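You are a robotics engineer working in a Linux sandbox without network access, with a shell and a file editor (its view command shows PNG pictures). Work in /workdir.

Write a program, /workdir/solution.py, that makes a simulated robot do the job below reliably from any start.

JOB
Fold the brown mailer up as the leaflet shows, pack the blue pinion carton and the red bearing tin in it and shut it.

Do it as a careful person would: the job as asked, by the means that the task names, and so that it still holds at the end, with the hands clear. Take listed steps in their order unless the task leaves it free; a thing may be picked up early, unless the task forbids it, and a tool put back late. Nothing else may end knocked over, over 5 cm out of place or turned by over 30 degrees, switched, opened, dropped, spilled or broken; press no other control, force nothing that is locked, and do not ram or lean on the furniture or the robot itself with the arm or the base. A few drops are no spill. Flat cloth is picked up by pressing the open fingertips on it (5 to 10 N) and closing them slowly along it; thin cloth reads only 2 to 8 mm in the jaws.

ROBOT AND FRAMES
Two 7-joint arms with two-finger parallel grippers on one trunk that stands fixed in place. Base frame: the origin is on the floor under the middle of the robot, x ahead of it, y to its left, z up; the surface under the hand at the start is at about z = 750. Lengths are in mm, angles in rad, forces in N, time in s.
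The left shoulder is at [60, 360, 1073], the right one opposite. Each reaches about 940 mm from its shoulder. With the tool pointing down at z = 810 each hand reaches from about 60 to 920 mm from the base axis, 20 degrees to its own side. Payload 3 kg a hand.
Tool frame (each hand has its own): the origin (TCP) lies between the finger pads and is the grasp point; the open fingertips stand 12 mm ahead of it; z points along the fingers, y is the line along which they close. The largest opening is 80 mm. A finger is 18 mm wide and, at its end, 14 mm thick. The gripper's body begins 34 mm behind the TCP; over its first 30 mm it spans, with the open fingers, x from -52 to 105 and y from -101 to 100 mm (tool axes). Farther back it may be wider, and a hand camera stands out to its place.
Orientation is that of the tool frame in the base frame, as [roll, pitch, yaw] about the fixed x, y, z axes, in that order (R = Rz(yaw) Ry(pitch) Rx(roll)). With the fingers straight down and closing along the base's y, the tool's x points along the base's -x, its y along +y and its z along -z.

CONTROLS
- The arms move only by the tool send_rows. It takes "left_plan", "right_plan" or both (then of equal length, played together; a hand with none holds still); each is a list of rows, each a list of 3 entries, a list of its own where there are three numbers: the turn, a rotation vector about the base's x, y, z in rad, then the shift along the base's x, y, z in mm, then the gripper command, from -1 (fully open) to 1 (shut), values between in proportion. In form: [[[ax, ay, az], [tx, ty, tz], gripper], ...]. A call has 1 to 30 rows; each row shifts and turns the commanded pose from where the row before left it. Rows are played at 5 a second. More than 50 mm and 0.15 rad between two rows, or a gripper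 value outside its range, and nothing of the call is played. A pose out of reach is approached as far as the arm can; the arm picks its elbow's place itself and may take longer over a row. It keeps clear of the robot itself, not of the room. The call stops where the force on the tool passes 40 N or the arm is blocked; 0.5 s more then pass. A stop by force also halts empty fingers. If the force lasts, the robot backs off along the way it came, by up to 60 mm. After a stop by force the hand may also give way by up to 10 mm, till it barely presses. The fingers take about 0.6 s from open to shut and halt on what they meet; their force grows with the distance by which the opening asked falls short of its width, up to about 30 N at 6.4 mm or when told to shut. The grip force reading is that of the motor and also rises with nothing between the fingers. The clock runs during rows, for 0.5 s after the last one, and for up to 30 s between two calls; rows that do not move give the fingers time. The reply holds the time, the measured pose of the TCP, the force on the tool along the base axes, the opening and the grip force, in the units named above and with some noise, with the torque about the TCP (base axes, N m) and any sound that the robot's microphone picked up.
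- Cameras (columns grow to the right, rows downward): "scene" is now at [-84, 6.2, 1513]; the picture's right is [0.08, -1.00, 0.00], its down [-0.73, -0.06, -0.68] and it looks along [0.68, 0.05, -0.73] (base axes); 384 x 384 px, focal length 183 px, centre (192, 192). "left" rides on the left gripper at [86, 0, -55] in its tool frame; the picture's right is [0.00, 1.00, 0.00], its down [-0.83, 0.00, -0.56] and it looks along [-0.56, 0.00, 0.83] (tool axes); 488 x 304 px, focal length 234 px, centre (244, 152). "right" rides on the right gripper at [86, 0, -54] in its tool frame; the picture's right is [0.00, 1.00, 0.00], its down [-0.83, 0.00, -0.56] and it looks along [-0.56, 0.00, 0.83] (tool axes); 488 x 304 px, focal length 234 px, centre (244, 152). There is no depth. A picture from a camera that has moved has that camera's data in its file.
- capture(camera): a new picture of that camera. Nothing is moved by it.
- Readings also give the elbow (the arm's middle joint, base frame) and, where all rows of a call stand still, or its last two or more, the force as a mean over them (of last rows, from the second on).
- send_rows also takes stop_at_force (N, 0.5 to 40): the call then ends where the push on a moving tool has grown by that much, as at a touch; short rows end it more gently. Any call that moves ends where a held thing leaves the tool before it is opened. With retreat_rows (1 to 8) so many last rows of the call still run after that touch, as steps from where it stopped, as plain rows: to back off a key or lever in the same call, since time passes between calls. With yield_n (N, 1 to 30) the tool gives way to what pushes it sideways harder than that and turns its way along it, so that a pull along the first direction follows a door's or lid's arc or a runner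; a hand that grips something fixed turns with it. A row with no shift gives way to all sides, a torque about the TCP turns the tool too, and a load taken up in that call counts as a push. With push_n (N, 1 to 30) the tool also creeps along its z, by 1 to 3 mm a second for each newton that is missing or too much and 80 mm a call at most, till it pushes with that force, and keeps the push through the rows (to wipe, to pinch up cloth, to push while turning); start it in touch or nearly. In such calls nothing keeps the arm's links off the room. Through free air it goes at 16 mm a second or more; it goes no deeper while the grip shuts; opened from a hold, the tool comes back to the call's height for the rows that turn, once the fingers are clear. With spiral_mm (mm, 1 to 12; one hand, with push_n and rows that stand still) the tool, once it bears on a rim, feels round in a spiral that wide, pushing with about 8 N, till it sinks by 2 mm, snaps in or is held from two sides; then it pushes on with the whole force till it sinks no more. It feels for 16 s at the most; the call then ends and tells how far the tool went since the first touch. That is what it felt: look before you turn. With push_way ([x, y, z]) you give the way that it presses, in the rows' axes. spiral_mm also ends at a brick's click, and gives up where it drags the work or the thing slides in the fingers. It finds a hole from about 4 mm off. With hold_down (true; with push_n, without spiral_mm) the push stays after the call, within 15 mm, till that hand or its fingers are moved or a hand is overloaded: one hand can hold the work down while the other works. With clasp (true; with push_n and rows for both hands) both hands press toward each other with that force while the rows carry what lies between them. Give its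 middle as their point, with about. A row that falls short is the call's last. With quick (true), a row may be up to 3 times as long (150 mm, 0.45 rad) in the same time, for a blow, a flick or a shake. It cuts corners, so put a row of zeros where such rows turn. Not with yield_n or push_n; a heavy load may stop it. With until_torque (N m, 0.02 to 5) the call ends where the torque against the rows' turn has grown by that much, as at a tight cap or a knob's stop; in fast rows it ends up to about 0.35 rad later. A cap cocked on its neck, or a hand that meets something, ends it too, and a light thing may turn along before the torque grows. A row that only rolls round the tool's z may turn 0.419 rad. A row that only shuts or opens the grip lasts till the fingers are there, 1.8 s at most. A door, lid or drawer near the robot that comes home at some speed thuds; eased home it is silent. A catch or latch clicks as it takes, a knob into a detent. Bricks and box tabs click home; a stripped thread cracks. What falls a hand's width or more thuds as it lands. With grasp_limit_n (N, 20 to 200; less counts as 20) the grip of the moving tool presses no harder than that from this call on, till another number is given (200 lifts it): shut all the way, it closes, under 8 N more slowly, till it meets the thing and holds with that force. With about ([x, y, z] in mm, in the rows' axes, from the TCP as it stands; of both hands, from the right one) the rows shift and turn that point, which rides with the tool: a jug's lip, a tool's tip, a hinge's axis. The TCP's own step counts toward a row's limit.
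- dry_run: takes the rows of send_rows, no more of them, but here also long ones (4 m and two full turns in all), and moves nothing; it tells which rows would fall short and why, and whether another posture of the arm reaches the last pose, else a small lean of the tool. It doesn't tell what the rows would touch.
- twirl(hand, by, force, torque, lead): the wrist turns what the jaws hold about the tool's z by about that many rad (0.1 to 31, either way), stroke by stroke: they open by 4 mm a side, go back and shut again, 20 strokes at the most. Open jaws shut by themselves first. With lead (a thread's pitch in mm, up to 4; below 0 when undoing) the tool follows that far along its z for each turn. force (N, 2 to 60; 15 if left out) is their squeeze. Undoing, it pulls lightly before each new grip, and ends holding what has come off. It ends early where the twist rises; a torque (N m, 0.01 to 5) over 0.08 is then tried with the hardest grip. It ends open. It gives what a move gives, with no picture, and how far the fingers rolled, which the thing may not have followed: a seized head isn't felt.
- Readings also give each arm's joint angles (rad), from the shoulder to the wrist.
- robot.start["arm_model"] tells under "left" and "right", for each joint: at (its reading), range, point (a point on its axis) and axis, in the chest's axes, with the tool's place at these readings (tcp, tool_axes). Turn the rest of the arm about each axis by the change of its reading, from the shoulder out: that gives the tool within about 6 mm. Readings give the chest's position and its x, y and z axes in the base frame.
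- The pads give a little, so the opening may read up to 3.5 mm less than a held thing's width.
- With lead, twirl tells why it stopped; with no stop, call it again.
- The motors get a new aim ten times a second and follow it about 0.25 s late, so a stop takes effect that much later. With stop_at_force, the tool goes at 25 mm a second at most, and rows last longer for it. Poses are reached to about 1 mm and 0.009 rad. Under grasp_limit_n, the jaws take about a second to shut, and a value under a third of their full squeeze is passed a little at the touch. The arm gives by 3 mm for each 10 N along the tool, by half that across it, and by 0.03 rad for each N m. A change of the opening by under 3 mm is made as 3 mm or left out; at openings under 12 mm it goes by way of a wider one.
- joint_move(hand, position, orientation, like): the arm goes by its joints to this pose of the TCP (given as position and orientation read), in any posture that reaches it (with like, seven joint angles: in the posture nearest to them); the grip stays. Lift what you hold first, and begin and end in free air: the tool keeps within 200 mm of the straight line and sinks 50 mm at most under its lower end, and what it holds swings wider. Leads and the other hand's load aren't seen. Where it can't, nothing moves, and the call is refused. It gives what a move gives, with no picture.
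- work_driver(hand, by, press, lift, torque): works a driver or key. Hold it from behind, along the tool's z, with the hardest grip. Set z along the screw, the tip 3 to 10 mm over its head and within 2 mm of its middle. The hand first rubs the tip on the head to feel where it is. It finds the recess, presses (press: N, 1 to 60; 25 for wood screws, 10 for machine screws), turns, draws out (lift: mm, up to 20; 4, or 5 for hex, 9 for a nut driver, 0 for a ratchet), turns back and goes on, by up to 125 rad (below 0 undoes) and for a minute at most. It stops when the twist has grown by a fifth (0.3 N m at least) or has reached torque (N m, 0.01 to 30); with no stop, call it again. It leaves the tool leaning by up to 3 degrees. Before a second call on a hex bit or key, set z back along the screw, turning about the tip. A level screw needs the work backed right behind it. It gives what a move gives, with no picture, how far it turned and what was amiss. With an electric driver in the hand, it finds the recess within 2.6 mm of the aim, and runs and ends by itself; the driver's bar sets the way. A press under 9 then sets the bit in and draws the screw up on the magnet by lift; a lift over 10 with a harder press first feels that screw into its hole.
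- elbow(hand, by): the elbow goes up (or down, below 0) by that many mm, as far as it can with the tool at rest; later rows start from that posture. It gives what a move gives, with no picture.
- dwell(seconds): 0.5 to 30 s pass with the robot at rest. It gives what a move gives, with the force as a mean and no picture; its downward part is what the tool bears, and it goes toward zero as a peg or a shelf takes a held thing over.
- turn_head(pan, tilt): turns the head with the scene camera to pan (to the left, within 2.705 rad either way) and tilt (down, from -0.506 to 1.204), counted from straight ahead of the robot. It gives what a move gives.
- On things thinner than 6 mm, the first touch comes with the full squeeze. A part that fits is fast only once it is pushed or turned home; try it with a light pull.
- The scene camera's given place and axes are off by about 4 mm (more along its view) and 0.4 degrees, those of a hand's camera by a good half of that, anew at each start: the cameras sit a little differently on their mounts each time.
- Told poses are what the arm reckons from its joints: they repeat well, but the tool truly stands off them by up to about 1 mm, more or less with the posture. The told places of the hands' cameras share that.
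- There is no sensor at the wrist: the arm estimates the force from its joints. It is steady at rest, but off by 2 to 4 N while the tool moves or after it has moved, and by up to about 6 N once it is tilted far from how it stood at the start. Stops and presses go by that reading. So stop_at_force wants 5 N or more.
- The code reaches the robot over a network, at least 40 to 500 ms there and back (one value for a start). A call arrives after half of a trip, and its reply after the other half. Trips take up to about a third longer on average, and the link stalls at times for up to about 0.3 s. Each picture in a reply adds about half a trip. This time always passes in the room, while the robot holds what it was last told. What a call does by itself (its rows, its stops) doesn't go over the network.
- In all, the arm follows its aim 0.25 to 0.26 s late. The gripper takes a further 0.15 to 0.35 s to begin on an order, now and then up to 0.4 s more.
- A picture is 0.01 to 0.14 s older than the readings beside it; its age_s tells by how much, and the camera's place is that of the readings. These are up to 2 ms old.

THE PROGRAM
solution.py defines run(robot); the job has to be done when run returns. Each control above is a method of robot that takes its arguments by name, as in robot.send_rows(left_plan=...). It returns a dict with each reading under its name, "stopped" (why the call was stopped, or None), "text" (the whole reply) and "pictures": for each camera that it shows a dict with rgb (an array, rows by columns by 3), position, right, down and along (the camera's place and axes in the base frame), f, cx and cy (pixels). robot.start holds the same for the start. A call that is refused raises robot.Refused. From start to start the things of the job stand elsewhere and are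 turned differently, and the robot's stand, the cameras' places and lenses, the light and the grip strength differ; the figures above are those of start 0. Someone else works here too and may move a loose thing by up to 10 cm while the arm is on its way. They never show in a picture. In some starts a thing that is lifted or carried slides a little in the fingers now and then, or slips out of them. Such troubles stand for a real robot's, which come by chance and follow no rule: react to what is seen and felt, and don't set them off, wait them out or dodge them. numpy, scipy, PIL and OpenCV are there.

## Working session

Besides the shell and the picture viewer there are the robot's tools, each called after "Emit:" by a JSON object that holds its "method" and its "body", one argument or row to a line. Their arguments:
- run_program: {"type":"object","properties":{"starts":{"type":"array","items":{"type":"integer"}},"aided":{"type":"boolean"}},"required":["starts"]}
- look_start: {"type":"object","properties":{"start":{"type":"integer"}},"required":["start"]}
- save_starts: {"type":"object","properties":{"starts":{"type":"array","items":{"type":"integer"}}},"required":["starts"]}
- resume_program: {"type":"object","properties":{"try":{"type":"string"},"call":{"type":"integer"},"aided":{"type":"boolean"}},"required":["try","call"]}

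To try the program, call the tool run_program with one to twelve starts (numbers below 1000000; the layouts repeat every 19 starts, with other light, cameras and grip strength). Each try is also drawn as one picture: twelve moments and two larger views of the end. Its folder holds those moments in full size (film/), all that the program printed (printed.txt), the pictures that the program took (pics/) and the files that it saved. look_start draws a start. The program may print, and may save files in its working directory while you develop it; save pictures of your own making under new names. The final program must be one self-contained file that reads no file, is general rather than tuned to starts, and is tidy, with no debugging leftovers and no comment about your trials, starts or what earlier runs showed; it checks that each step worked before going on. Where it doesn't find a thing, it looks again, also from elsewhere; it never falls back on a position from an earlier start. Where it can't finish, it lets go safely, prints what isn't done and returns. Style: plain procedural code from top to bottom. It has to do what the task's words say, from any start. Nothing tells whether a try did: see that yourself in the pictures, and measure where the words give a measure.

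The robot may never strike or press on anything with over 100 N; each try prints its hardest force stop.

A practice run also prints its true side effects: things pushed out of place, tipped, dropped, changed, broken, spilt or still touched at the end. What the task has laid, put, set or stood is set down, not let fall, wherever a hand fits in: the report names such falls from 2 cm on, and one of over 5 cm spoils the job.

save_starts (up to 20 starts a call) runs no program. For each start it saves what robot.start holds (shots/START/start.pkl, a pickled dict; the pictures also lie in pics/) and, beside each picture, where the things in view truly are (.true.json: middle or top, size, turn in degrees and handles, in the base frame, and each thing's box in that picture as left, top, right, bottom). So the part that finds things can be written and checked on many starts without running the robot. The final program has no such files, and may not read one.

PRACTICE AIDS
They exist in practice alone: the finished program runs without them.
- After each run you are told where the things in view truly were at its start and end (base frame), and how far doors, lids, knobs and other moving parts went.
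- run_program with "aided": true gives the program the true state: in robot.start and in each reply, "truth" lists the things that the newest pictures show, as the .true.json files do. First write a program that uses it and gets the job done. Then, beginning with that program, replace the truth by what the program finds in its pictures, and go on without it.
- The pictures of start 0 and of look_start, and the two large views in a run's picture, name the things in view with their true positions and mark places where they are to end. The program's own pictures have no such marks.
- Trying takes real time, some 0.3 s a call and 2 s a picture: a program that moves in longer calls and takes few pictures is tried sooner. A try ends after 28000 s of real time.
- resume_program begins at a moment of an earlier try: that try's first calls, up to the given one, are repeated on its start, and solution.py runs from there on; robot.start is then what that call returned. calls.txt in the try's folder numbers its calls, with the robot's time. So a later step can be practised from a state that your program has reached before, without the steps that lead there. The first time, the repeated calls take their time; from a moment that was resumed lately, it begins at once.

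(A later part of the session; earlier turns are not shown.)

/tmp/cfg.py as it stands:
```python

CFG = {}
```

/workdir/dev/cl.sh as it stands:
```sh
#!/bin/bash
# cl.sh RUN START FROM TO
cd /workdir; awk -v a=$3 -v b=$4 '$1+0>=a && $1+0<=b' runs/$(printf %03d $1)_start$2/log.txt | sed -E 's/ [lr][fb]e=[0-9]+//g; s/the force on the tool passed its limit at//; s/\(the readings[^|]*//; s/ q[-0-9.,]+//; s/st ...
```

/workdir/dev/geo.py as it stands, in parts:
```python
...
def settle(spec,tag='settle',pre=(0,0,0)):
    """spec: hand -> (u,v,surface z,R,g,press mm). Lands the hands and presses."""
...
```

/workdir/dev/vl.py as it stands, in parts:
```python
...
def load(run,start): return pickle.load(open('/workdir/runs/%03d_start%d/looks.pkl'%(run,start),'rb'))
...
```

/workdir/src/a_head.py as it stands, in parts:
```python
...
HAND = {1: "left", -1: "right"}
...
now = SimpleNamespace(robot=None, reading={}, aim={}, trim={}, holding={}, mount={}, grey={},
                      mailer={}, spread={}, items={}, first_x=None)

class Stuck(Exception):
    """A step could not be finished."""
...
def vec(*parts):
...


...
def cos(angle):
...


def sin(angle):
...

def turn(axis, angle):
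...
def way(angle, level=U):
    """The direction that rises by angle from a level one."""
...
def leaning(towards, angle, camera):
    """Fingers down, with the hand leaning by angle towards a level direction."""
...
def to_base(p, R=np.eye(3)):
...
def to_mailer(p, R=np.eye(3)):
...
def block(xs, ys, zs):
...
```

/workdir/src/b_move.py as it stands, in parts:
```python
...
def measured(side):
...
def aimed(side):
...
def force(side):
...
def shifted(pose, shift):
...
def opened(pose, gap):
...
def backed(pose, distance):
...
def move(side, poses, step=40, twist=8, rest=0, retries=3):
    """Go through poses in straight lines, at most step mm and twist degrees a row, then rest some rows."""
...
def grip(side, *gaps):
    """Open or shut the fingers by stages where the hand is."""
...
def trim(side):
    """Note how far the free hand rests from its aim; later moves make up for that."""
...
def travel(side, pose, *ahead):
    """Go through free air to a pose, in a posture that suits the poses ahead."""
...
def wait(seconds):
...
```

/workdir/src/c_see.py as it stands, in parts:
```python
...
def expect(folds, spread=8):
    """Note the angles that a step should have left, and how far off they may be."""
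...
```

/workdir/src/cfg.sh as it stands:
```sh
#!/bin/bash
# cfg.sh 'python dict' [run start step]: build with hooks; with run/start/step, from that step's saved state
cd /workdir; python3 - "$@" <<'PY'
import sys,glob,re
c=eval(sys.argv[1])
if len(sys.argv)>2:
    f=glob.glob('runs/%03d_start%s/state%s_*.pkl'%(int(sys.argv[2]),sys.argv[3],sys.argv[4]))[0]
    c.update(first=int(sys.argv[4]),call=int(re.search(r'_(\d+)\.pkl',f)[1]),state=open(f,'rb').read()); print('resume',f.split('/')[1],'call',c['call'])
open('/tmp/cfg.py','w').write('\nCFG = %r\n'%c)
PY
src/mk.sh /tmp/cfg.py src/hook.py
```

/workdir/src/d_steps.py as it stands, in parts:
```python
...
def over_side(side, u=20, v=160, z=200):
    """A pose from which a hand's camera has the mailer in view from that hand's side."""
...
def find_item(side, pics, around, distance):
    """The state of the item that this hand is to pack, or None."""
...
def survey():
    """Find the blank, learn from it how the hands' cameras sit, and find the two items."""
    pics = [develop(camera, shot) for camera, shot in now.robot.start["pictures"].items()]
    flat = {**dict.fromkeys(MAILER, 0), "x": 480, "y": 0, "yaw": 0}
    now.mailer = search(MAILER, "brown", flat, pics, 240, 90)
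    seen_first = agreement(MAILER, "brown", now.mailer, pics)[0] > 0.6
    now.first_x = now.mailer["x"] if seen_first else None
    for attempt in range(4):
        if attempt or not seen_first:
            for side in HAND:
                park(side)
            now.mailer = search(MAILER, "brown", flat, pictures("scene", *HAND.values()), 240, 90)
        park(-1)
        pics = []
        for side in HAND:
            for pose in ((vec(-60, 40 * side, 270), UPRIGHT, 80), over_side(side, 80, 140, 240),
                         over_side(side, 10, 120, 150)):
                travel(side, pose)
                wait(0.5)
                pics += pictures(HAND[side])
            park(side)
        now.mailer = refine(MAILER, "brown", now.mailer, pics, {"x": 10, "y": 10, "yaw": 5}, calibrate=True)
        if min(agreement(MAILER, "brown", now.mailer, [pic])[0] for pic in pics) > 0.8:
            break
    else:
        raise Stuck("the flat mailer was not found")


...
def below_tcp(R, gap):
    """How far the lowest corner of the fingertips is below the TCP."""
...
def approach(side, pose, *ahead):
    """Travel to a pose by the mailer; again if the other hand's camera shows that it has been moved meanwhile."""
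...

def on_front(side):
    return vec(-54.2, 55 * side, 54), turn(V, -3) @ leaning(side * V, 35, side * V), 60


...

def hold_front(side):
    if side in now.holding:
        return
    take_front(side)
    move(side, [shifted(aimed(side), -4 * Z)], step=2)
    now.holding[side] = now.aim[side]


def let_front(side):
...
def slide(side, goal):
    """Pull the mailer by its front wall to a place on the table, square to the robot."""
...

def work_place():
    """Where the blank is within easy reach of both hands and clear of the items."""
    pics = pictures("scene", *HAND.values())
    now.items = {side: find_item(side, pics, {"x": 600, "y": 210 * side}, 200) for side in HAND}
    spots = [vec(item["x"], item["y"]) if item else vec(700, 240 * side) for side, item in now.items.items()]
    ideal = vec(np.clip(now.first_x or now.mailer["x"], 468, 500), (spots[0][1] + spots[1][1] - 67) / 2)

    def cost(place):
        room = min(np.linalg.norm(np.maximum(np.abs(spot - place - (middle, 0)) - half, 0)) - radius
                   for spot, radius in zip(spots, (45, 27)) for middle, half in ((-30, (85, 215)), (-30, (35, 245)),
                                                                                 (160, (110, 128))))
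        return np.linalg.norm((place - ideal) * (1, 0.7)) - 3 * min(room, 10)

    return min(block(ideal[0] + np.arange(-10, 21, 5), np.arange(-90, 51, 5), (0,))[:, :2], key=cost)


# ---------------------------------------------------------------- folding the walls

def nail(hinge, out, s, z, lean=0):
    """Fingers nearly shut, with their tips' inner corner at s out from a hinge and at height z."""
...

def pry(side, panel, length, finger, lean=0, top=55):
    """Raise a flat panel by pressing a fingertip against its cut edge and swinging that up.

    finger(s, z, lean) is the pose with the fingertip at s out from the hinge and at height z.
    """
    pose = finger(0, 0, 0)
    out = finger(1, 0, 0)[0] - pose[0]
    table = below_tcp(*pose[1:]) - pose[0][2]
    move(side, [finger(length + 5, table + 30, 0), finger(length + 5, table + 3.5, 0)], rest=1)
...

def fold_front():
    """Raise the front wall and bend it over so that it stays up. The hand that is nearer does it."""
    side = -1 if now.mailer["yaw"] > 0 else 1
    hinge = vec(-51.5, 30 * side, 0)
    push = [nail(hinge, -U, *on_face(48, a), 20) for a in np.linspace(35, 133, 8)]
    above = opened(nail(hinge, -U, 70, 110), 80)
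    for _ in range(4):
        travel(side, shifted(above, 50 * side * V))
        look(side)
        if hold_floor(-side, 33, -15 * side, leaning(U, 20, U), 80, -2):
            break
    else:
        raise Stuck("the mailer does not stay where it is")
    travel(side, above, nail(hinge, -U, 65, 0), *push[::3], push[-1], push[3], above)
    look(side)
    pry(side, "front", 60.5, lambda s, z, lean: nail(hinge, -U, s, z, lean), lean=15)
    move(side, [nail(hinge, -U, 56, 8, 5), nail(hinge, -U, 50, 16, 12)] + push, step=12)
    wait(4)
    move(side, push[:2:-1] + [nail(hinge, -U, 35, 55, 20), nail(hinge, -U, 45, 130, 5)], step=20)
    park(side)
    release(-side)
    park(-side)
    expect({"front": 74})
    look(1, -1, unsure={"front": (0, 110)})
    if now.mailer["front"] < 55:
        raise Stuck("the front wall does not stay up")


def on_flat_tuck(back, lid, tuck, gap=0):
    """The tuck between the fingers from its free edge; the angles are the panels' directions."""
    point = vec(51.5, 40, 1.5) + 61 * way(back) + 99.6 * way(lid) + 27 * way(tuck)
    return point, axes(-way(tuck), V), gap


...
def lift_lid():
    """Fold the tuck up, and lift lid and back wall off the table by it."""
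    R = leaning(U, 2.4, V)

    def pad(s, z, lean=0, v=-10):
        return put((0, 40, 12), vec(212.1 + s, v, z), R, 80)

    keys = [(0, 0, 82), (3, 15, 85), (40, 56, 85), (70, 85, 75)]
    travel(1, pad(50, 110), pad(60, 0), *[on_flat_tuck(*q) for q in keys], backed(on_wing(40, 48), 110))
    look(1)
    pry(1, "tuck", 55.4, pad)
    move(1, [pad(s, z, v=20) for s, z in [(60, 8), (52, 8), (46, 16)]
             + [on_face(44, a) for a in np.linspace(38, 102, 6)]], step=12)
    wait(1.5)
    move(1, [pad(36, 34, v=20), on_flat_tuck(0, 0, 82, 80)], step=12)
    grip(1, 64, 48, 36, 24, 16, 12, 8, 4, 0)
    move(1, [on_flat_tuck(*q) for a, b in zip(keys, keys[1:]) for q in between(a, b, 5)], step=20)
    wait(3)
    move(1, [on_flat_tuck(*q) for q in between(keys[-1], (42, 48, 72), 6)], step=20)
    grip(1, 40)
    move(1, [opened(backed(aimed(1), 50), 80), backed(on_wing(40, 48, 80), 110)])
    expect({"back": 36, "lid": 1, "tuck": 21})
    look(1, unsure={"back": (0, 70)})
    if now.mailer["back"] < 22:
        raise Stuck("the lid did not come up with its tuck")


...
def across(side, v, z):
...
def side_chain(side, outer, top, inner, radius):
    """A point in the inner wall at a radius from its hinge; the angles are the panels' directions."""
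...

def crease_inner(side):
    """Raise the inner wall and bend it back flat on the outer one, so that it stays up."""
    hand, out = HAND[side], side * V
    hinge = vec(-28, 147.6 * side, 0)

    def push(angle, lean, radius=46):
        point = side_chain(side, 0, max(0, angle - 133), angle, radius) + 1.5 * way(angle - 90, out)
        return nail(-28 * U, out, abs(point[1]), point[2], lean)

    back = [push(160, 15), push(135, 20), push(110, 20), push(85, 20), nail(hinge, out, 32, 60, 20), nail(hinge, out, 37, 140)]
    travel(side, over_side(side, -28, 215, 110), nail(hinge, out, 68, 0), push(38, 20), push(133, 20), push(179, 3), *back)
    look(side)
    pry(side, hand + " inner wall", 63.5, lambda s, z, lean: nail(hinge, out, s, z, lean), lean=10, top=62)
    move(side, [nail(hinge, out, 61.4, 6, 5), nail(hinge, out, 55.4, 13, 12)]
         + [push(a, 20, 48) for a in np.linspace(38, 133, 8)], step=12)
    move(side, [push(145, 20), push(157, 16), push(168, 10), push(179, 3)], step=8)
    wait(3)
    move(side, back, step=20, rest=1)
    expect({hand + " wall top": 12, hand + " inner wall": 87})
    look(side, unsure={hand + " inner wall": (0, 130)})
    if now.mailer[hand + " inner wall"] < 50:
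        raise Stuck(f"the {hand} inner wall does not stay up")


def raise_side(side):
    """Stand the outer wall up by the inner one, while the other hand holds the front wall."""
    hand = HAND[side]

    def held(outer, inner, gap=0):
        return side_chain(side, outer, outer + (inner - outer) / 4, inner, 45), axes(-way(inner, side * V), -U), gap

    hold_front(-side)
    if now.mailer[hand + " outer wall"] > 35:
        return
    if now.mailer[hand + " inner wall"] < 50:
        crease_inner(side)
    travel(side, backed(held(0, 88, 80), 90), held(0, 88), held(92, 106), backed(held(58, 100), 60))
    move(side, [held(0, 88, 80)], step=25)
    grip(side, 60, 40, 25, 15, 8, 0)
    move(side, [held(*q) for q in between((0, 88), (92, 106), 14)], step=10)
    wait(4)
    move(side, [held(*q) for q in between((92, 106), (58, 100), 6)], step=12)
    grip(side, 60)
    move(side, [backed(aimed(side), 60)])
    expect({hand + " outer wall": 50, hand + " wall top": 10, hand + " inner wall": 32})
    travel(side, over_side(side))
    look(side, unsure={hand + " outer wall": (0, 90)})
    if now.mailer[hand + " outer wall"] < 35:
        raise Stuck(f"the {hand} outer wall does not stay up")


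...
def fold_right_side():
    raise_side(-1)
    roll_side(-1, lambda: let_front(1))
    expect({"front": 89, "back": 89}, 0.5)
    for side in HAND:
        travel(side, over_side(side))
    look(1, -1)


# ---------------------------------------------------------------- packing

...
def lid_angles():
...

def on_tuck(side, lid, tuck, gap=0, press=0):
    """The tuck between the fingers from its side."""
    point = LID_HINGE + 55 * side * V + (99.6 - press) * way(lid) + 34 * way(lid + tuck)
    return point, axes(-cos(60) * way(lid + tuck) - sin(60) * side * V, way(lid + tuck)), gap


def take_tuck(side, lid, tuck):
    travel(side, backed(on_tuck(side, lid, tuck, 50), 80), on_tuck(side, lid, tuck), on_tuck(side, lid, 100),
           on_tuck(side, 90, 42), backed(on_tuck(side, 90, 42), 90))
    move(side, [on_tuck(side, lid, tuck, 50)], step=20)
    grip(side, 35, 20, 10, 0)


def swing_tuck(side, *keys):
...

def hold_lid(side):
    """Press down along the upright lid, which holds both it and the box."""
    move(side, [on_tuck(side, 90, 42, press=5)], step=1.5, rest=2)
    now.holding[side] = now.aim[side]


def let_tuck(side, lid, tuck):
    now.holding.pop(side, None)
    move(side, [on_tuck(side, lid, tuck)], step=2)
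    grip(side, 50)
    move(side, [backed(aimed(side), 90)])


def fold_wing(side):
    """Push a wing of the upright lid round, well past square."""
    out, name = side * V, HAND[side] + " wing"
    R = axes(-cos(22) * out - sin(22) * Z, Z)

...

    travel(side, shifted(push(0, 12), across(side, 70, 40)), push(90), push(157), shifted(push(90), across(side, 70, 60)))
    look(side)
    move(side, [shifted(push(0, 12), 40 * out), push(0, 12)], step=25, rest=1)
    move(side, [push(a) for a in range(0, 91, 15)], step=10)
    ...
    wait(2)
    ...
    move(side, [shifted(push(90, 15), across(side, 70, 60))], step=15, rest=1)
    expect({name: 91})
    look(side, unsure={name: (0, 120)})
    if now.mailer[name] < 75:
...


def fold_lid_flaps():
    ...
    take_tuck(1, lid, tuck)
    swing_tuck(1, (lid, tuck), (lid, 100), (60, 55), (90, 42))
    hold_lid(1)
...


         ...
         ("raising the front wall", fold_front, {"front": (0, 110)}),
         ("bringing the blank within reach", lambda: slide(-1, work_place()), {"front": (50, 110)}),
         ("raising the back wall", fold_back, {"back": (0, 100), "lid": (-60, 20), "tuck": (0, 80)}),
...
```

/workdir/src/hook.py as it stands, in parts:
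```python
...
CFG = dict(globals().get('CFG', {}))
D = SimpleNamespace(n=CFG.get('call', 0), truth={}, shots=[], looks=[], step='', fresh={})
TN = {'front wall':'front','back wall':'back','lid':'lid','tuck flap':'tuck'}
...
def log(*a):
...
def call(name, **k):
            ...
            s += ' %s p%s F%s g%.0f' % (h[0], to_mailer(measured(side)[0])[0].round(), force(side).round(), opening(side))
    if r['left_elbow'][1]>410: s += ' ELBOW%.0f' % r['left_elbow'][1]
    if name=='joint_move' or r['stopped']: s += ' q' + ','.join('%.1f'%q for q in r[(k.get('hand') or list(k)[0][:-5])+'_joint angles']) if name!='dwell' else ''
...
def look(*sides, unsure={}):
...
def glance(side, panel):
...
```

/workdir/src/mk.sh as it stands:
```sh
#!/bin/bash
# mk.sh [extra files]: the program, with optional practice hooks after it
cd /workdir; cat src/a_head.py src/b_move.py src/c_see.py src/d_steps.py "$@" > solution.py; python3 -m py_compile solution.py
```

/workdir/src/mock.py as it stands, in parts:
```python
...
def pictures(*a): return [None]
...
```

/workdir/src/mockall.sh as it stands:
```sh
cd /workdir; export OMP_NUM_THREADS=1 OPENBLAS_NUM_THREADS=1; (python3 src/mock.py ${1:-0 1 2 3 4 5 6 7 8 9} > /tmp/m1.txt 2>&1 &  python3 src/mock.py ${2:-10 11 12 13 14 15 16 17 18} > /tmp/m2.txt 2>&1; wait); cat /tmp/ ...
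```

```bash
cd /workdir; dev/cl.sh 45 0 372 422 | sed -E 's/ [lr][OTI]=[0-9]+([-+][0-9]+)*//g' | grep -v "\.W"
```

```text
372 LOOK approach l 0.2s d(2.0 -0.5 0.4)n9 F=89+1 B=89+1 L=-47-1-1 moved 0.2
373 take_front t=640 r p[-56. -55.  54.] F[-0. -0.  0.] g60 | F=89 B=89 | [-2.  0.  1.] y0 t0
374 take_front t=642 r p[-54. -55.  54.] F[-1. -1. -2.] g3 | F=89 B=89 | [-1.  1.  3.] y0 t2
375 hold_front t=644 r p[-54. -55.  54.] F[-3. -2. 12.] g3 | F=89 B=89 | [-1.  1.  3.] y0 t2
376 LOOK fold_lid_flaps l 0.2s d(1.3 -1.4 -0.5)n9 F=89+0 B=89+1 L=-46+0-8 moved 0.9
377 take_tuck.J t=648 l p[150. 124. 201.] F[-1. -3. -1.] g80 | F=89 B=89 t=20 | [-0.  1.  3.] y0 t2
378 take_tuck t=649 l p[150. 124. 201.] F[-1. -3. -1.] g50 | F=89 B=89 t=20 | [-0.  1.  3.] y0 t2
379 take_tuck t=651 l p[136.  54. 164.] F[ 1. -4. -0.] g50 | F=89 B=89 L=-46 t=20 | [-0.  1.  3.] y0 t2
380 take_tuck t=653 l p[136.  54. 163.] F[-0. -5.  0.] g3 | F=89 B=89 L=-48 t=26 | [-0.  1.  3.] y0 t2
381 swing_tuck t=657 l p[ 97.  55. 152.] F[-0. -6.  1.] g3 | F=88 B=89 L=-45 t=99 | [-0.  1.  2.] y0 t0
382 swing_tuck t=659 l p[ 88.  55. 180.] F[ 1. -4.  0.] g3 | F=89 B=91 L=-34 t=56 | [-0.  1.  3.] y0 t2
383 swing_tuck t=661 l p[ 30.  55. 188.] F[ 1. -6.  2.] g3 | F=88 B=91 L=-3 t=43 | [-0.  1.  2.] y1 t1
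384 hold_lid t=662 l p[ 30.  55. 186.] F[ 1. -5. 10.] g3 | F=87 B=91 L=-2 t=44 | [-0.  2.  1.] y1 t0
385 let_front t=663 r p[-53. -54.  54.] F[-0.  0. -0.] g3 | F=88 B=91 L=-2 t=44 | [-0.  2.  2.] y0 t0
386 let_front t=665 r p[-53. -54.  54.] F[ 0. -0. -1.] g40 | F=89 B=91 L=-2 t=44 | [-0.  2.  2.] y0 t0
387 let_front t=667 r p[-54. -86. 144.] F[ 2.  1. -1.] g40 | F=89 L=-2 t=44 | [-1.  2.  1.] y0 t0
388 fold_wing t=668 r p[-54. -86. 230.] F[-2. -1. -1.] g40 | F=89 B=91 L=-2 t=44 | [-1.  2.  1.] y0 t0
389 fold_wing.J t=672 r p[ 108. -200.  230.] F[ 1. -1. -1.] g40 | F=89 B=91 L=-12 t=55 | [-9. -3.  2.] y9 t0
390 fold_wing t=673 r p[ 107. -200.  161.] F[-1. -2. -2.] g55 | F=89 B=91 L=-12 t=55 | [-9. -3.  2.] y8 t0
391 LOOK fold_wing r 0.2s d(2.8 -3.0 -0.1)n9 F=89+0 B=91-1 L=-12+12 t=55-13-8 moved 16.9
392 fold_wing t=675 r p[ 107. -130.  121.] F[ 1. -2. -1.] g55 | B=91 L=-12 t=55 | [-3.  4.  2.] y-0 t0
393 fold_wing t=679 r p[ 50. -89. 121.] F[ 1. -2. -1.] g55 | B=91 L=-10 t=52 rw=82 | [-3.  7.  1.] y-4 t0
394 fold_wing t=680 r p[ 47. -74. 121.] F[-0. -4. -1.] g42 | F=89 B=91 L=-10 t=52 rw=113 | [-3.  7.  1.] y-4 t0
395 fold_wing t=682 r p[ 47. -67. 121.] F[ 0. -3. -1.] g33 | F=90 B=91 L=-10 t=52 rw=129 | [-3.  7.  1.] y-4 t0
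396 fold_wing t=683 r p[ 47. -63. 121.] F[-0. -4.  0.] g23 | F=90 B=91 L=-10 t=52 rw=141 | [-3.  7.  1.] y-4 t0
397 fold_wing t=685 r p[ 47. -60. 121.] F[ 1. -4.  1.] g15 | F=90 B=91 L=-10 t=52 rw=154 | [-3.  7.  1.] y-4 t0
399 fold_wing t=690 r p[  49. -104.  121.] F[ 0. -3. -1.] g55 | B=91 L=-10 t=52 rw=87 | [-3.  7.  1.] y-4 t0
400 fold_wing t=692 r p[  49. -174.  181.] F[-0. -2. -1.] g55 | B=91 L=-10 t=52 rw=87 | [-3.  7.  1.] y-4 t0
401 LOOK fold_wing r 0.3s d(3.1 -2.6 -0.2)n9 B=91-2 L=-10+4 t=52-4-8 rw=87+3 moved 9.0
402 take_tuck.J t=695 r p[   3. -125.  217.] F[ 1. -2. -2.] g55 | F=90 B=91 L=-10 t=52 rw=87 | [-3.  3.  1.] y1 t0
403 take_tuck t=696 r p[   3. -125.  217.] F[ 1. -2. -2.] g50 | F=90 B=91 L=-10 t=52 rw=87 | [-3.  3.  1.] y1 t0
404 take_tuck t=698 r p[ 30. -55. 188.] F[ 0. -2. -2.] g50 | B=91 L=-10 t=52 rw=87 | [-4.  3.  1.] y1 t0
405 take_tuck t=701 r p[ 32. -55. 191.] F[ 7. -2. 14.] g3 | B=91 L=-10 t=52 rw=87 | [-4.  3.  1.] y-0 t0
406 hold_lid t=702 r p[ 32. -55. 191.] F[ 5. -3. 25.] g3 | B=91 L=-10 t=54 rw=87 | [-4.  3.  1.] y-0 t0
407 let_tuck t=704 l p[ 31.  56. 184.] F[ 7. -4. -8.] g3 | B=91 L=-9 t=52 rw=87 | [-9.  1.  2.] y4 t0
408 let_tuck t=708 l p[ 32.  57. 183.] F[ 0. -3.  0.] g50 | B=91 L=-12 t=59 rw=87 | [-9.  1.  1.] y4 t0
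409 let_tuck t=709 l p[ -0. 134. 220.] F[ 1. -2.  2.] g50 | F=90 B=91 L=-12 t=59 rw=87 | [-9.  1.  1.] y4 t0
410 fold_wing.J t=711 l p[107. 200. 160.] F[ 2. -4.  0.] g50 | F=90 B=91 L=-12 t=59 rw=87 | [-9.  1.  1.] y4 t0
411 fold_wing t=713 l p[107. 200. 161.] F[ 1. -3. -1.] g55 | F=90 B=91 L=-12 t=59 rw=87 | [-9.  1.  1.] y4 t0
412 LOOK fold_wing l 0.2s d(2.9 -0.1 -0.3)n10 F=90+0 B=91-2 L=-12+6 t=59-10 rw=87+3 moved 8.8
413 fold_wing t=714 l p[108. 130. 120.] F[ 2. -4.  1.] g55 | B=91 L=-12 t=60 rw=87 | [-3.  0.  1.] y1 t0
414 fold_wing t=718 l p[ 49.  88. 120.] F[ 2. -2. -1.] g55 | B=91 L=-12 t=60 lw=91 rw=87 | [-4.  1.  1.] y1 t0
415 fold_wing t=720 l p[ 46.  73. 121.] F[ 0. -2.  0.] g42 | F=90 B=91 L=-12 t=60 lw=116 rw=87 | [-4.  1.  1.] y1 t0
416 fold_wing t=721 l p[ 46.  67. 120.] F[-1. -3.  0.] g33 | F=90 B=91 L=-12 t=60 lw=127 rw=87 | [-4.  1.  1.] y1 t0
417 fold_wing t=723 l p[ 47.  63. 121.] F[ 1. -1.  0.] g24 | F=90 B=91 L=-12 t=60 lw=141 rw=87 | [-5. -0.  1.] y1 t0
418 fold_wing t=724 l p[ 48.  62. 121.] F[ 3.  1. -0.] g15 | F=90 B=91 L=-13 t=60 lw=157 rw=87 | [-7. -2.  2.] y3 
420 fold_wing t=729 l p[ 50. 103. 121.] F[-0. -3. -0.] g55 | F=90 B=91 L=-13 t=61 lw=89 rw=87 | [-7. -2.  1.] y2 t
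421 fold_wing t=731 l p[ 50. 173. 181.] F[-0. -4. -0.] g55 | F=90 B=91 L=-13 t=61 lw=89 rw=87 | [-7. -2.  1.] y2 t
422 LOOK fold_wing l 0.2s d(2.9 0.2 -0.0)n11 F=90+0 B=91-2 L=-13+5 t=61-7-6 lw=89-1 rw=87+3 moved 7.0
```

```bash
cd /workdir; ls runs/045_start8/pics | head -80 | tr '\n' ' '; python3 - <<'E'
import pickle,numpy as np,cv2
L=pickle.load(open('/workdir/runs/045_start8/looks.pkl','rb'))
ims=[]
for l in L:
    if l['n'] in (255,273,288,182):
        ims.append(np.asarray(l['shots'][0][1]['rgb']))
im=np.vstack([np.hstack(ims[:2]),np.hstack(ims[2:4])])
cv2.imwrite('/tmp/v.png',cv2.resize(im[...,::-1],None,fx=1.4,fy=1.4,interpolation=cv2.INTER_CUBIC))
E
```

```text
000_left.json 000_left.png 000_right.json 000_right.png 000_scene.json 000_scene.png 008_left.json 008_left.png 012_left.json 012_left.png 015_left.json 015_left.png 021_right.json 021_right.png 025_right.json 025_right.png 029_right.json 029_right.png 033_right.json 033_right.png 037_right.json 037_right.png 043_right.json 043_right.png 053_right.json 053_right.png 067_left.json 067_left.png 068_right.json 068_right.png 069_scene.json 069_scene.png 070_left.json 070_left.png 071_right.json 071_right.png 073_left.json 073_left.png 077_left.json 077_left.png 081_left.json 081_left.png 084_left.json 084_left.png 090_left.json 090_left.png 095_left.json 095_left.png 101_left.json 101_left.png 111_left.json 111_left.png 121_left.json 121_left.png 135_left.json 135_left.png 154_left.json 154_left.png 158_right.json 158_right.png 163_right.json 163_right.png 179_right.json 179_right.png 188_left.json 188_left.png 192_left.json 192_left.png 208_left.json 208_left.png 211_left.json 211_left.png 220_left.json 220_left.png 230_left.json 230_left.png 243_left.json 243_left.png 250_right.json 250_right.png 
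```

View /tmp/v.png

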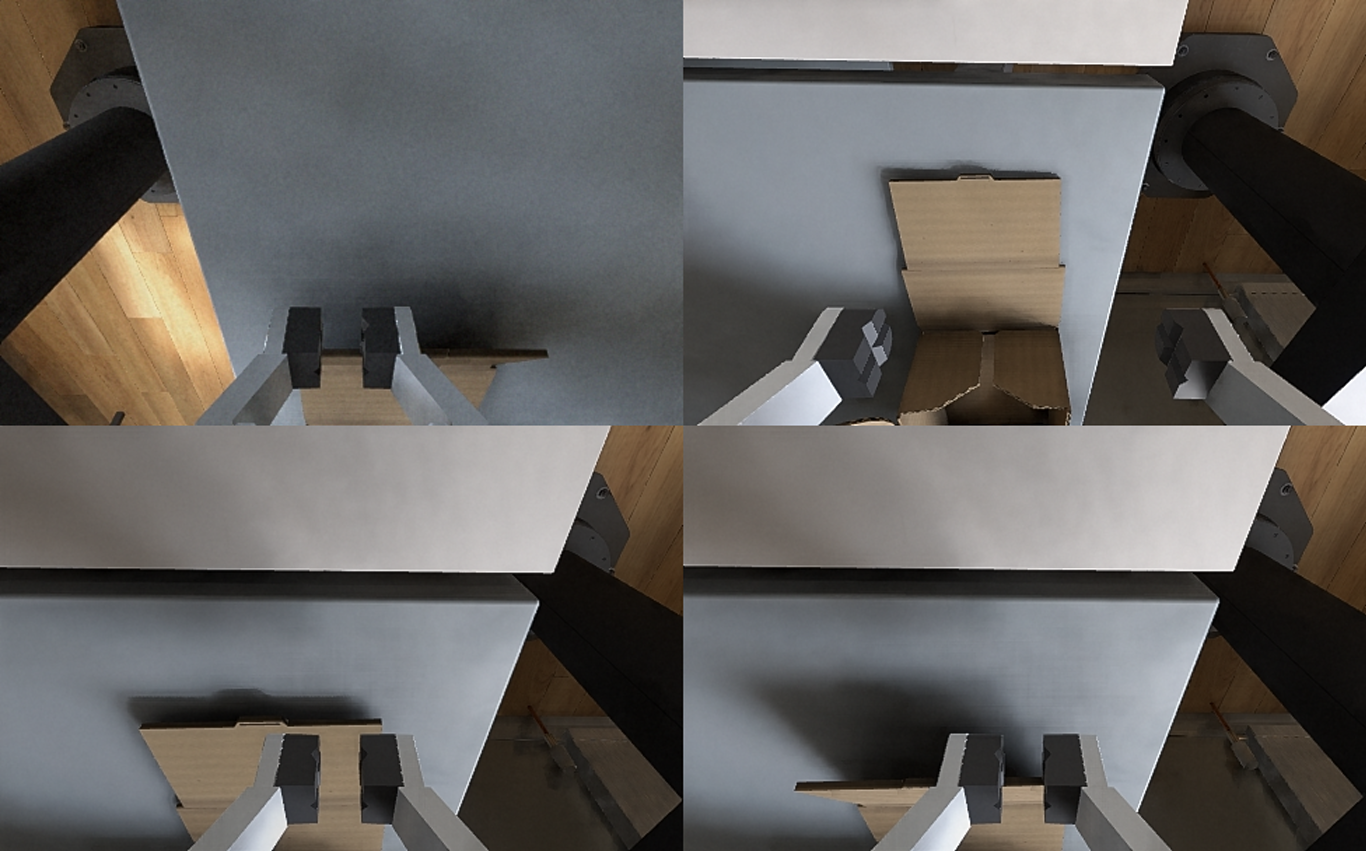

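```bash
cd /workdir; cp -r src /tmp/src_045; python3 - <<'E'
import re
p='src/d_steps.py'; s=open(p).read()
def rep(a,b,n=1):
    global s
    assert s.count(a)>=1, a
    assert n==0 or s.count(a)==n, (a,s.count(a))
    s=s.replace(a,b)
def between(a,b,new):
    global s
    i=s.index(a); j=s.index(b,i); s=s[:i]+new+s[j:]

between('def on_front(side):','def hold_front(side):','''def front_upright():
    """The front wall's angle when it is held: square once a side wall ties it, else a little open."""
    return 89.5 if now.mailer["left outer wall"] > 80 else 87


def on_front(side):
    wall = front_upright()
    return vec(-51.5 - 52.5 * cos(wall), 55 * side, 54), turn(V, wall - 90) @ leaning(side * V, 35, side * V), 60


def take_front(side, *ahead):
    """Take the front wall between the fingers, from above and from this hand's side, and stand it up."""
    pose = on_front(side)
    away = 33 * cos(min(now.mailer["front"], 90))
    approach(side, shifted(pose, vec(-away, 15 * side, 90)), pose, *ahead)
    move(side, [shifted(pose, -away * U)], step=25)
    move(side, [opened(shifted(pose, -share * away * U), gap)
                for share, gap in zip((1, 0.75, 0.5, 0.25, 0), (45, 30, 20, 10, 0))], rest=4)
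    expect({"front": front_upright()}, 2)


''')

between('def work_place():','# ---------------------------------------------------------------- folding the walls','''def room_by_items(place):
    """The least room between the items and the blank at a place, with what the fingers need at its side walls."""
    spots = [vec(item["x"], item["y"]) if item else vec(700, 240 * side) for side, item in now.items.items()]
    return min(np.linalg.norm(np.maximum(np.abs(spot - place - (middle, 0)) - half, 0)) - radius
               for spot, radius in zip(spots, (45, 27))
               for middle, half in ((-30, (85, 215)), (-30, (35, 245)), (160, (110, 128))))


def work_place():
    """Where the blank is within easy reach of both hands and clear of the items."""
    ys = [item["y"] if item else 240 * side for side, item in now.items.items()]
    ideal = vec(np.clip(now.mailer["x"], 468, 500), (sum(ys) - 67) / 2)
    places = block(ideal[0] + np.arange(-10, 21, 5), np.arange(-90, 51, 5), (0,))[:, :2]
    return min(places, key=lambda place: np.linalg.norm((place - ideal) * (1, 0.7)) - 3 * min(room_by_items(place), 10))


def bring_near():
    pics = pictures("scene", *HAND.values())
    now.items = {side: find_item(side, pics, {"x": 600, "y": 210 * side}, 200) for side in HAND}
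    slide(-1, work_place())


def item_in_the_way(side):
    """Whether this side's item has come to lie where the fingers have to reach the edge of the side wall."""
    x, y, _ = to_base(vec(-28, 240 * side, 0))[0]
    found = find_item(side, pictures(HAND[side]), {"x": x, "y": y}, 64)
    now.items[side] = found or now.items[side]
    return bool(found) and room_by_items(vec(now.mailer["x"], now.mailer["y"])) < room_by_items(work_place()) - 10


''')
rep('("bringing the blank within reach", lambda: slide(-1, work_place()), {','("bringing the blank within reach", bring_near, {')
rep('''    now.first_x = now.mailer["x"] if seen_first else None
''','')

between('def pry(side','def fold_front():','''def settle(side, pose):
    """Bring the free hand to a pose more exactly than the arm does by itself."""
    move(side, [pose], step=2)
    for _ in range(3):
        miss = to_mailer(measured(side)[0])[0] - pose[0]
        if abs(miss[2]) < 0.35 and np.linalg.norm(miss) < 1.2:
            break
        trim(side)
        move(side, [pose], step=3, rest=1)
    trim(side)


def pry(side, panel, length, finger, lean=0, top=55):
    """Raise a flat panel by pressing a fingertip against its cut edge and swinging that up.

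    finger(s, z, lean) is the pose with the fingertip at s out from the hinge and at height z.
    """
    pose = finger(0, 0, 0)
    out = finger(1, 0, 0)[0] - pose[0]
    level = below_tcp(*pose[1:]) - pose[0][2]
    move(side, [finger(length + 5, level + 30, 0), finger(length + 5, level + 14, 0)])
    lower = 0
    for _ in range(6):
        move(side, [finger(length + 5, level + 4, 0)], step=5, rest=1)
        if now.mailer[panel] > 16:
            return
        trim(side)
        idle = force(side) @ out
        move(side, [finger(length + 5, level - 2.5, 0)], step=1.2, retries=0)
        felt = to_mailer(measured(side)[0])[0][2] - finger(length + 5, level, 0)[0][2]
        table = level + np.clip(felt, -1.5, 1.2) - lower
        settle(side, finger(length + 5, table + 1.1, 0))
        bite = length - 2.5
        move(side, [finger(length + 0.5, table + 1.1, 0), finger(bite, table + 0.5, 0)], step=2.5, retries=1)
        for _ in range(2):
            push = force(side) @ out - idle
            if push < 4.5:
                bite -= min(3, (6 - push) / 2)
                move(side, [finger(bite, table + 0.5, 0)], step=2.5, retries=0)
        if force(side) @ out - idle < 3:
            lower += 0.5
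        move(side, [finger(bite, table - 2.5, 0)], step=1, retries=0)
        move(side, [finger((bite - a / 16) * cos(a), table + (bite - a / 16) * sin(a), lean * a / top)
                    for a in (0, 2, 6, 11, 17, 24, 31, 39, 47, top)], step=10, retries=1)
        move(side, [finger(length * 0.71, length * 0.71 + 2, lean), finger(length * 0.87 + 4, length / 2 + 4, lean / 2),
                    finger(length + 6, length / 2, 0)], step=12, rest=1)
        raised = glance(side, panel)
        move(side, [finger(length + 5, level + 9, 0)], step=15)
        if raised > 16:
            return
    raise Stuck(f"the {panel} would not come up off the table")


''')
rep('''    R = leaning(U, 2.4, V)

    def pad''','''    R = leaning(U, 3, V)

    def pad''')

between('def crease_inner(side):','def raise_side(side):','''def crease_inner(side):
    """Raise the inner wall and bend it back flat on the outer one, so that it stays up.

    The fingers stay upright: a push with no lift in it leaves the outer wall on the table.
    """
    wall, out = HAND[side] + " inner wall", side * V
    hinge = vec(-28, 147.6 * side, 0)

    def push(angle):
        overlap = np.interp(angle, (20, 90), (11, 15))
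        radius, below = (60, overlap) if angle <= 90 else (45, 0)
        point = side_chain(side, 0, max(0, angle - 133), angle, radius) + 1.5 * way(angle - 90, out)
        return nail(-28 * U, out, abs(point[1]), point[2] - below, np.interp(angle, (90, 133, 179), (0, 12, 3)))

    back = [push(160), push(135), push(110), push(85), nail(hinge, out, 36, 60), nail(hinge, out, 40, 140)]
    ahead = nail(hinge, out, 68, 0), push(50), push(133), push(179), *back
    travel(side, over_side(side, -28, 215, 110), *ahead)
    look(side)
    if item_in_the_way(side):
        let_front(-side)
        slide(-side, work_place())
        hold_front(-side)
        travel(side, over_side(side, -28, 215, 110), *ahead)
        look(side)
    pry(side, wall, 63.5, lambda s, z, lean: nail(hinge, out, s, z, lean), lean=10, top=62)
    start = now.mailer[wall] - 2
    path = [push(angle) for angle in (*np.linspace(start, 90, 7), 104, 118, 133)]
    if "stopped" in move(side, [shifted(path[0], 6 * out)] + path, step=10, retries=0):
        move(side, [nail(hinge, out, 85, 25), nail(hinge, out, 85, 100)], step=15)
        raise Stuck(f"the {wall} jammed against the fingers")
    move(side, [push(angle) for angle in (145, 157, 168, 179)], step=8, retries=1)
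    wait(3)
    move(side, back, step=20, rest=1)
    expect({HAND[side] + " wall top": 12, wall: 87})
    look(side, unsure={wall: (0, 130)})
    if now.mailer[wall] < 50:
        raise Stuck(f"the {wall} does not stay up")


''')

between('def hold_lid(side):','def fold_wing(side):','''def hold_lid(side):
    """Press down along the upright lid, which holds both it and the box."""
    move(side, [shifted(aimed(side), -5.5 * Z)], step=1.5, rest=2)
    now.holding[side] = now.aim[side]


def let_tuck(side):
    now.holding.pop(side)
    move(side, [shifted(aimed(side), 5 * Z)], step=2)
    grip(side, 50)
    move(side, [backed(aimed(side), 90)])


''')
rep('''    expect({name: 91})
    look''','''    expect({name: 91, "lid": now.mailer["lid"], "tuck": now.mailer["tuck"]})
    look''')
rep('''shifted(push(90), across(side, 70, 60)))
    look(side)''','''shifted(push(90), across(side, 70, 60)))
    expect({"lid": now.mailer["lid"], "tuck": now.mailer["tuck"]})
    look(side)''')
between('    swing_tuck(1, (lid, tuck), (lid, 100)','    for side in HAND:\n        travel(side, over_side(side, 20, 190, 260))','''    swing_tuck(1, (lid, tuck), (lid, 100), (60, 55), (94, 42))
    hold_lid(1)
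    let_front(-1)
    expect({"front": 89, "back": 90.5}, 0.5)
    expect({"lid": 1, "tuck": 44})
    fold_wing(-1)
    take_tuck(-1, *lid_angles())
    hold_lid(-1)
    let_tuck(1)
    fold_wing(1)
    let_tuck(-1)
    expect({"lid": now.mailer["lid"] - 12, "tuck": 48})
''')
rep('''on_tuck(side, 90, 42), backed(on_tuck(side, 90, 42), 90))''','''on_tuck(side, 94, 42), backed(on_tuck(side, 94, 42), 90))''')
rep('''def on_tuck(side, lid, tuck, gap=0, press=0):''','''def on_tuck(side, lid, tuck, gap=0):''')
rep('(99.6 - press) * way(lid)','99.6 * way(lid)')
rep('''    look(1, -1)


def shut_lid''','''    look(1, -1, unsure={"lid": (-50, 20)})


def shut_lid''')
open(p,'w').write(s)
p='src/a_head.py'; s=open(p).read()
rep('items={}, first_x=None)','items={})')
open(p,'w').write(s)
p='src/hook.py'; s=open(p).read()
rep('''    if r['left_elbow'][1]>410''','''    for side in now.holding:
        if HAND[side]+'_plan' not in k: s += ' H%.0f' % force(side)[2]
    for n in ('blue pinion carton','red bearing tin','brown mailer'):
        if n in T:
            c = vec(*T[n]['centre']); o = D.places.get(n)
            if o is not None and np.linalg.norm(c-o)>(15 if n[:2]=='br' else 4) and who not in ('set_down','slide'): log(D.n, 'SHIFT', who, n, o, c, T[n]['tilt'])
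            D.places[n] = c
    if r['left_elbow'][1]>410''')
rep("step='', fresh={})","step='', fresh={}, places={})")
open(p,'w').write(s)
E
cat src/mock.py; grep -n "first_x" -r src dev/vl.py
```

```text
import pickle,json,sys,os,traceback,numpy as np
sys.path[:0]=['/workdir','/workdir/dev']; os.chdir('/workdir')
from arm import Arm,gap as armgap
from lay import L
exec(''.join(open('/workdir/src/%s.py'%n).read() for n in('a_head','b_move','c_see','d_steps')))
G={}; exec('import numpy as np\nA=lambda *x: np.array(x,float)\n'+open('/workdir/dev/geo.py').read().split('def settle')[0],G)
PAR=(43,85,80,45,55)
class Robot:
    class Refused(Exception): pass
    def __init__(s,n):
        s.start=pickle.load(open('/workdir/shots/%d/start.pkl'%n,'rb')); s.L=L[n]
        s.r=dict(s.start); s.r['stopped']=None; s.r['text']=''; s.n=0; s.arm={h:Arm(s.start,h) for h in('left','right')}; s.w={}
        c=s.L['blue pinion carton']['centre']; sh=s.L.get('folded yellow club t-shirt'); s.shirt=sh['centre'] if sh else [c[0],411,0]
    def rep(s,dt): s.r=dict(s.r); s.r['left_elbow']=arm(1,s.arm['left'].q)[2][3]; s.r['clock']+=dt; s.n+=1; return s.r
    def note(s,what,val,lim):
        if val<lim:
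            who=[f.name for f in traceback.extract_stack() if f.name not in('play','send','elbow','spare_elbow','swing','<genexpr>','move','grip','lift','travel','wait','<lambda>','note','check','call','send_rows','joint_move')][-1]
            s.w[who,what]=min(val,s.w.get((who,what),1e9))
    def check(s,h,p,R,g):
        a=s.arm[h]; s.note(h[0]+'reach',-a.ik(p,R,20)*300,-1.5)
        m=np.minimum(a.q-a.rng[:,0],a.rng[:,1]-a.q); s.note(h[0]+'j%d'%(m.argmin()+1),m.min()*100,4)
        s.note('arms',armgap(s.arm['left'],s.arm['right'],PAR),48)
        o='left' if h=='right' else 'right'; po=np.array(s.r[o+'_position'])
        if np.linalg.norm(po-p)<330: s.note('hands',G['clearance']((p,R,g),(po,Rotation.from_euler('xyz',s.r[o+'_orientation']).as_matrix(),1-s.r[o+'_finger_gap']/40)),10)
        pts=G['handpts'](p,R,g); s.note('table',pts[:len(G['BODY']),2].min()-750,5)
        if h=='left':
            s.note('wall',535-a.spheres(PAR)[0][:,[1,3]].sum(1).max(),55)
            d=np.abs(pts-[s.shirt[0],s.shirt[1],750])-[110,122,52]; s.note('shirt',d.max(1).min(),3)
        s.note('leaflet',s.shirt[0]+275-(pts[:,0]-.25*(pts[:,2]-750)).max(),0)
    def send_rows(s,**k):
        s.r=dict(s.r); (key,pl),=k.items(); h=key[:-5]; assert 1<=len(pl)<=30; json.dumps(pl)
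        p=np.array(s.r[h+'_position']); R=Rotation.from_euler('xyz',s.r[h+'_orientation']); acc=0
        for i,(a,t,g) in enumerate(pl):
            assert np.linalg.norm(a)<=.15 and np.linalg.norm(t)<=50 and -1<=g<=1,(a,t,g)
            p=p+t; R=Rotation.from_rotvec(a)*R; acc+=np.linalg.norm(t)+100*np.linalg.norm(a)
            if acc>35 or (i==len(pl)-1 and acc>4): s.check(h,p,R.as_matrix(),g); acc=0
        s.r[h+'_joint angles']=list(s.arm[h].q); s.r[h+'_position']=list(p); s.r[h+'_orientation']=list(R.as_euler('xyz')); s.r[h+'_finger_gap']=40*(1-g); s.r['text']='click'
        return s.rep(.8+.2*len(pl))
    def joint_move(s,hand,position,orientation,like):
        s.r=dict(s.r); a=s.arm[hand]; q0=a.q.copy(); g=1-s.r[hand+'_finger_gap']/40
        s.note(hand[0]+'Jdev',-np.linalg.norm(a.fk((q0+like)/2)[0]-(np.array(s.r[hand+'_position'])+position)/2),-70)
        for k in(.25,.5,.75,1):
            a.q=q0+k*(np.array(like)-q0); p,R=a.fk(a.q)[:2]
            if k==1: p,R=np.array(position),Rotation.from_euler('xyz',orientation).as_matrix()
            s.check(hand,p,R,g)
            if now.mailer.get('front',0)>30:
                pts=G['handpts'](p,R,g); d=99
                for part,(Q,t) in zip(MAILER.values(),placed(MAILER,now.mailer)): d=min(d,(((pts-t)@Q)@part.planes[:,:3].T-part.planes[:,3]).max(1).min())
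                s.note('Jbox',d,12)
        s.r[hand+'_joint angles']=list(a.q); s.r[hand+'_position']=position; s.r[hand+'_orientation']=orientation
        return s.rep(3)
    def elbow(s,hand,by):
        s.r=dict(s.r); a=s.arm[hand]; p,R=a.fk(a.q)[:2]; z0=arm(1,a.q)[2][3]; s.note('elbowcall',-1,0)
        for _ in range(60):
            tcp,tool,pts,d=arm(1,a.q); N=np.linalg.svd(np.vstack([np.cross(d,tcp-pts).T/300,d.T]))[2][-1]
            q=max((a.q+k*.04*N for k in(-1,1)),key=lambda q:arm(1,q)[2][3,2])
            if arm(1,q)[2][3,2]<=pts[3,2] or pts[3,2]>z0[2]+by: break
            a.q=np.clip(q,*a.rng.T); a.ik(p,R,5)
        s.r[hand+'_joint angles']=list(a.q); return s.rep(2)
    def capture(s,camera): return s.rep(.6)
    def dwell(s,seconds): return s.rep(seconds)
def look(*a,**k): return 0
def slipped(side): return 0
def stands_out(*a): return 1
def glance(side,panel,*a): now.mailer[panel]=25; return 25
def find_packed(side): travel(side, over_side(side, 0, -16, 190)); return True
_op=opening
def opening(side): return _op(side) if _op(side)>1 else 48
def pictures(*a): return [None]
def agreement(*a): return 1,99
def search(shape,colour,state,*a):
    t=now.robot.L[{'brown':'brown mailer','blue':'blue pinion carton','red':'red bearing tin'}[colour]]
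    if state.get('z',0)>30: return state
    return {**state,'x':t['centre'][0],'y':t['centre'][1],'yaw':t['yaw']+90*(colour=='brown')}
def refine(shape,colour,state,*a,**k): return state
def develop(*a): return None
for n in map(int,sys.argv[1:] or [5]):
    r=Robot(n); now.mailer={}; now.holding={}; now.items={}; print=lambda *a:'Trouble' in a[0] and sys.stdout.write(a[0][:90]); run(r); del print
    print(n,'calls',r.n,'time %.0f'%r.r['clock'],'at %.0f %.0f'%(now.mailer['x'],now.mailer['y']),' '.join('%s:%s=%.0f'%(*k,v) for k,v in r.w.items())); sys.stdout.flush()
```

```bash
cd /workdir; src/cfg.sh "{}"; time src/mockall.sh "0 3 7 9 1" "12 15 6 4 17"
```

```text
0 at 463 -60 fold_front:arms=24 park:arms=37 approach:rJdev=-92 hold_floor:rJdev=-75 pry:elbowcall=-1 fold_wing:rJdev=-76
3 at 468 -45 fold_front:arms=18 pry:arms=45 park:arms=11 fold_back:leaflet=-0 pry:shirt=-2 pick_up:shirt=-8 pick_up:elbowcall=-1 fold_wing:rJdev=-87
7 at 458 -25 fold_front:arms=46 hold_floor:rJdev=-106 pry:shirt=-2 roll_side:shirt=-12 raise_side:arms=37 roll_side:arms=35 pick_up:shirt=0
9 at 500 -50 fold_front:arms=25 approach:rJdev=-81 let_front:rj6=2 hold_floor:rJdev=-70 pry:lreach=-2 pry:elbowcall=-1 pick_up:elbowcall=-1
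1 at 500 10 hold_floor:arms=44 fold_front:arms=7 pry:arms=29 park:arms=23 pry:elbowcall=-1 raise_side:arms=46 roll_side:arms=42 fold_wing:rJdev=-83
12 at 468 -30 fold_front:arms=21 pry:arms=43 park:arms=17 hold_floor:rJdev=-114 pry:shirt=-2 roll_side:shirt=2 roll_side:arms=48 pick_up:elbowcall=-1 pick_up:shirt=-1
15 at 500 50 fold_front:arms=18 pry:arms=45 park:arms=38 pry:elbowcall=-1 roll_side:elbowcall=-1 pick_up:shirt=2 park:rJdev=-73 fold_wing:wall=26
6 at 500 -50 fold_front:arms=24 pry:elbowcall=-1
4 at 468 -35 fold_front:arms=37 fold_back:leaflet=-0 pry:shirt=-2 roll_side:shirt=-1 pick_up:shirt=-8 pick_up:elbowcall=-1
17 at 463 -60 hold_floor:rJdev=-71 fold_front:arms=30 park:arms=41 approach:rJdev=-94 pry:elbowcall=-1 fold_wing:rJdev=-76
real	1m22.432s
user	2m30.442s
sys	0m1.525s
```

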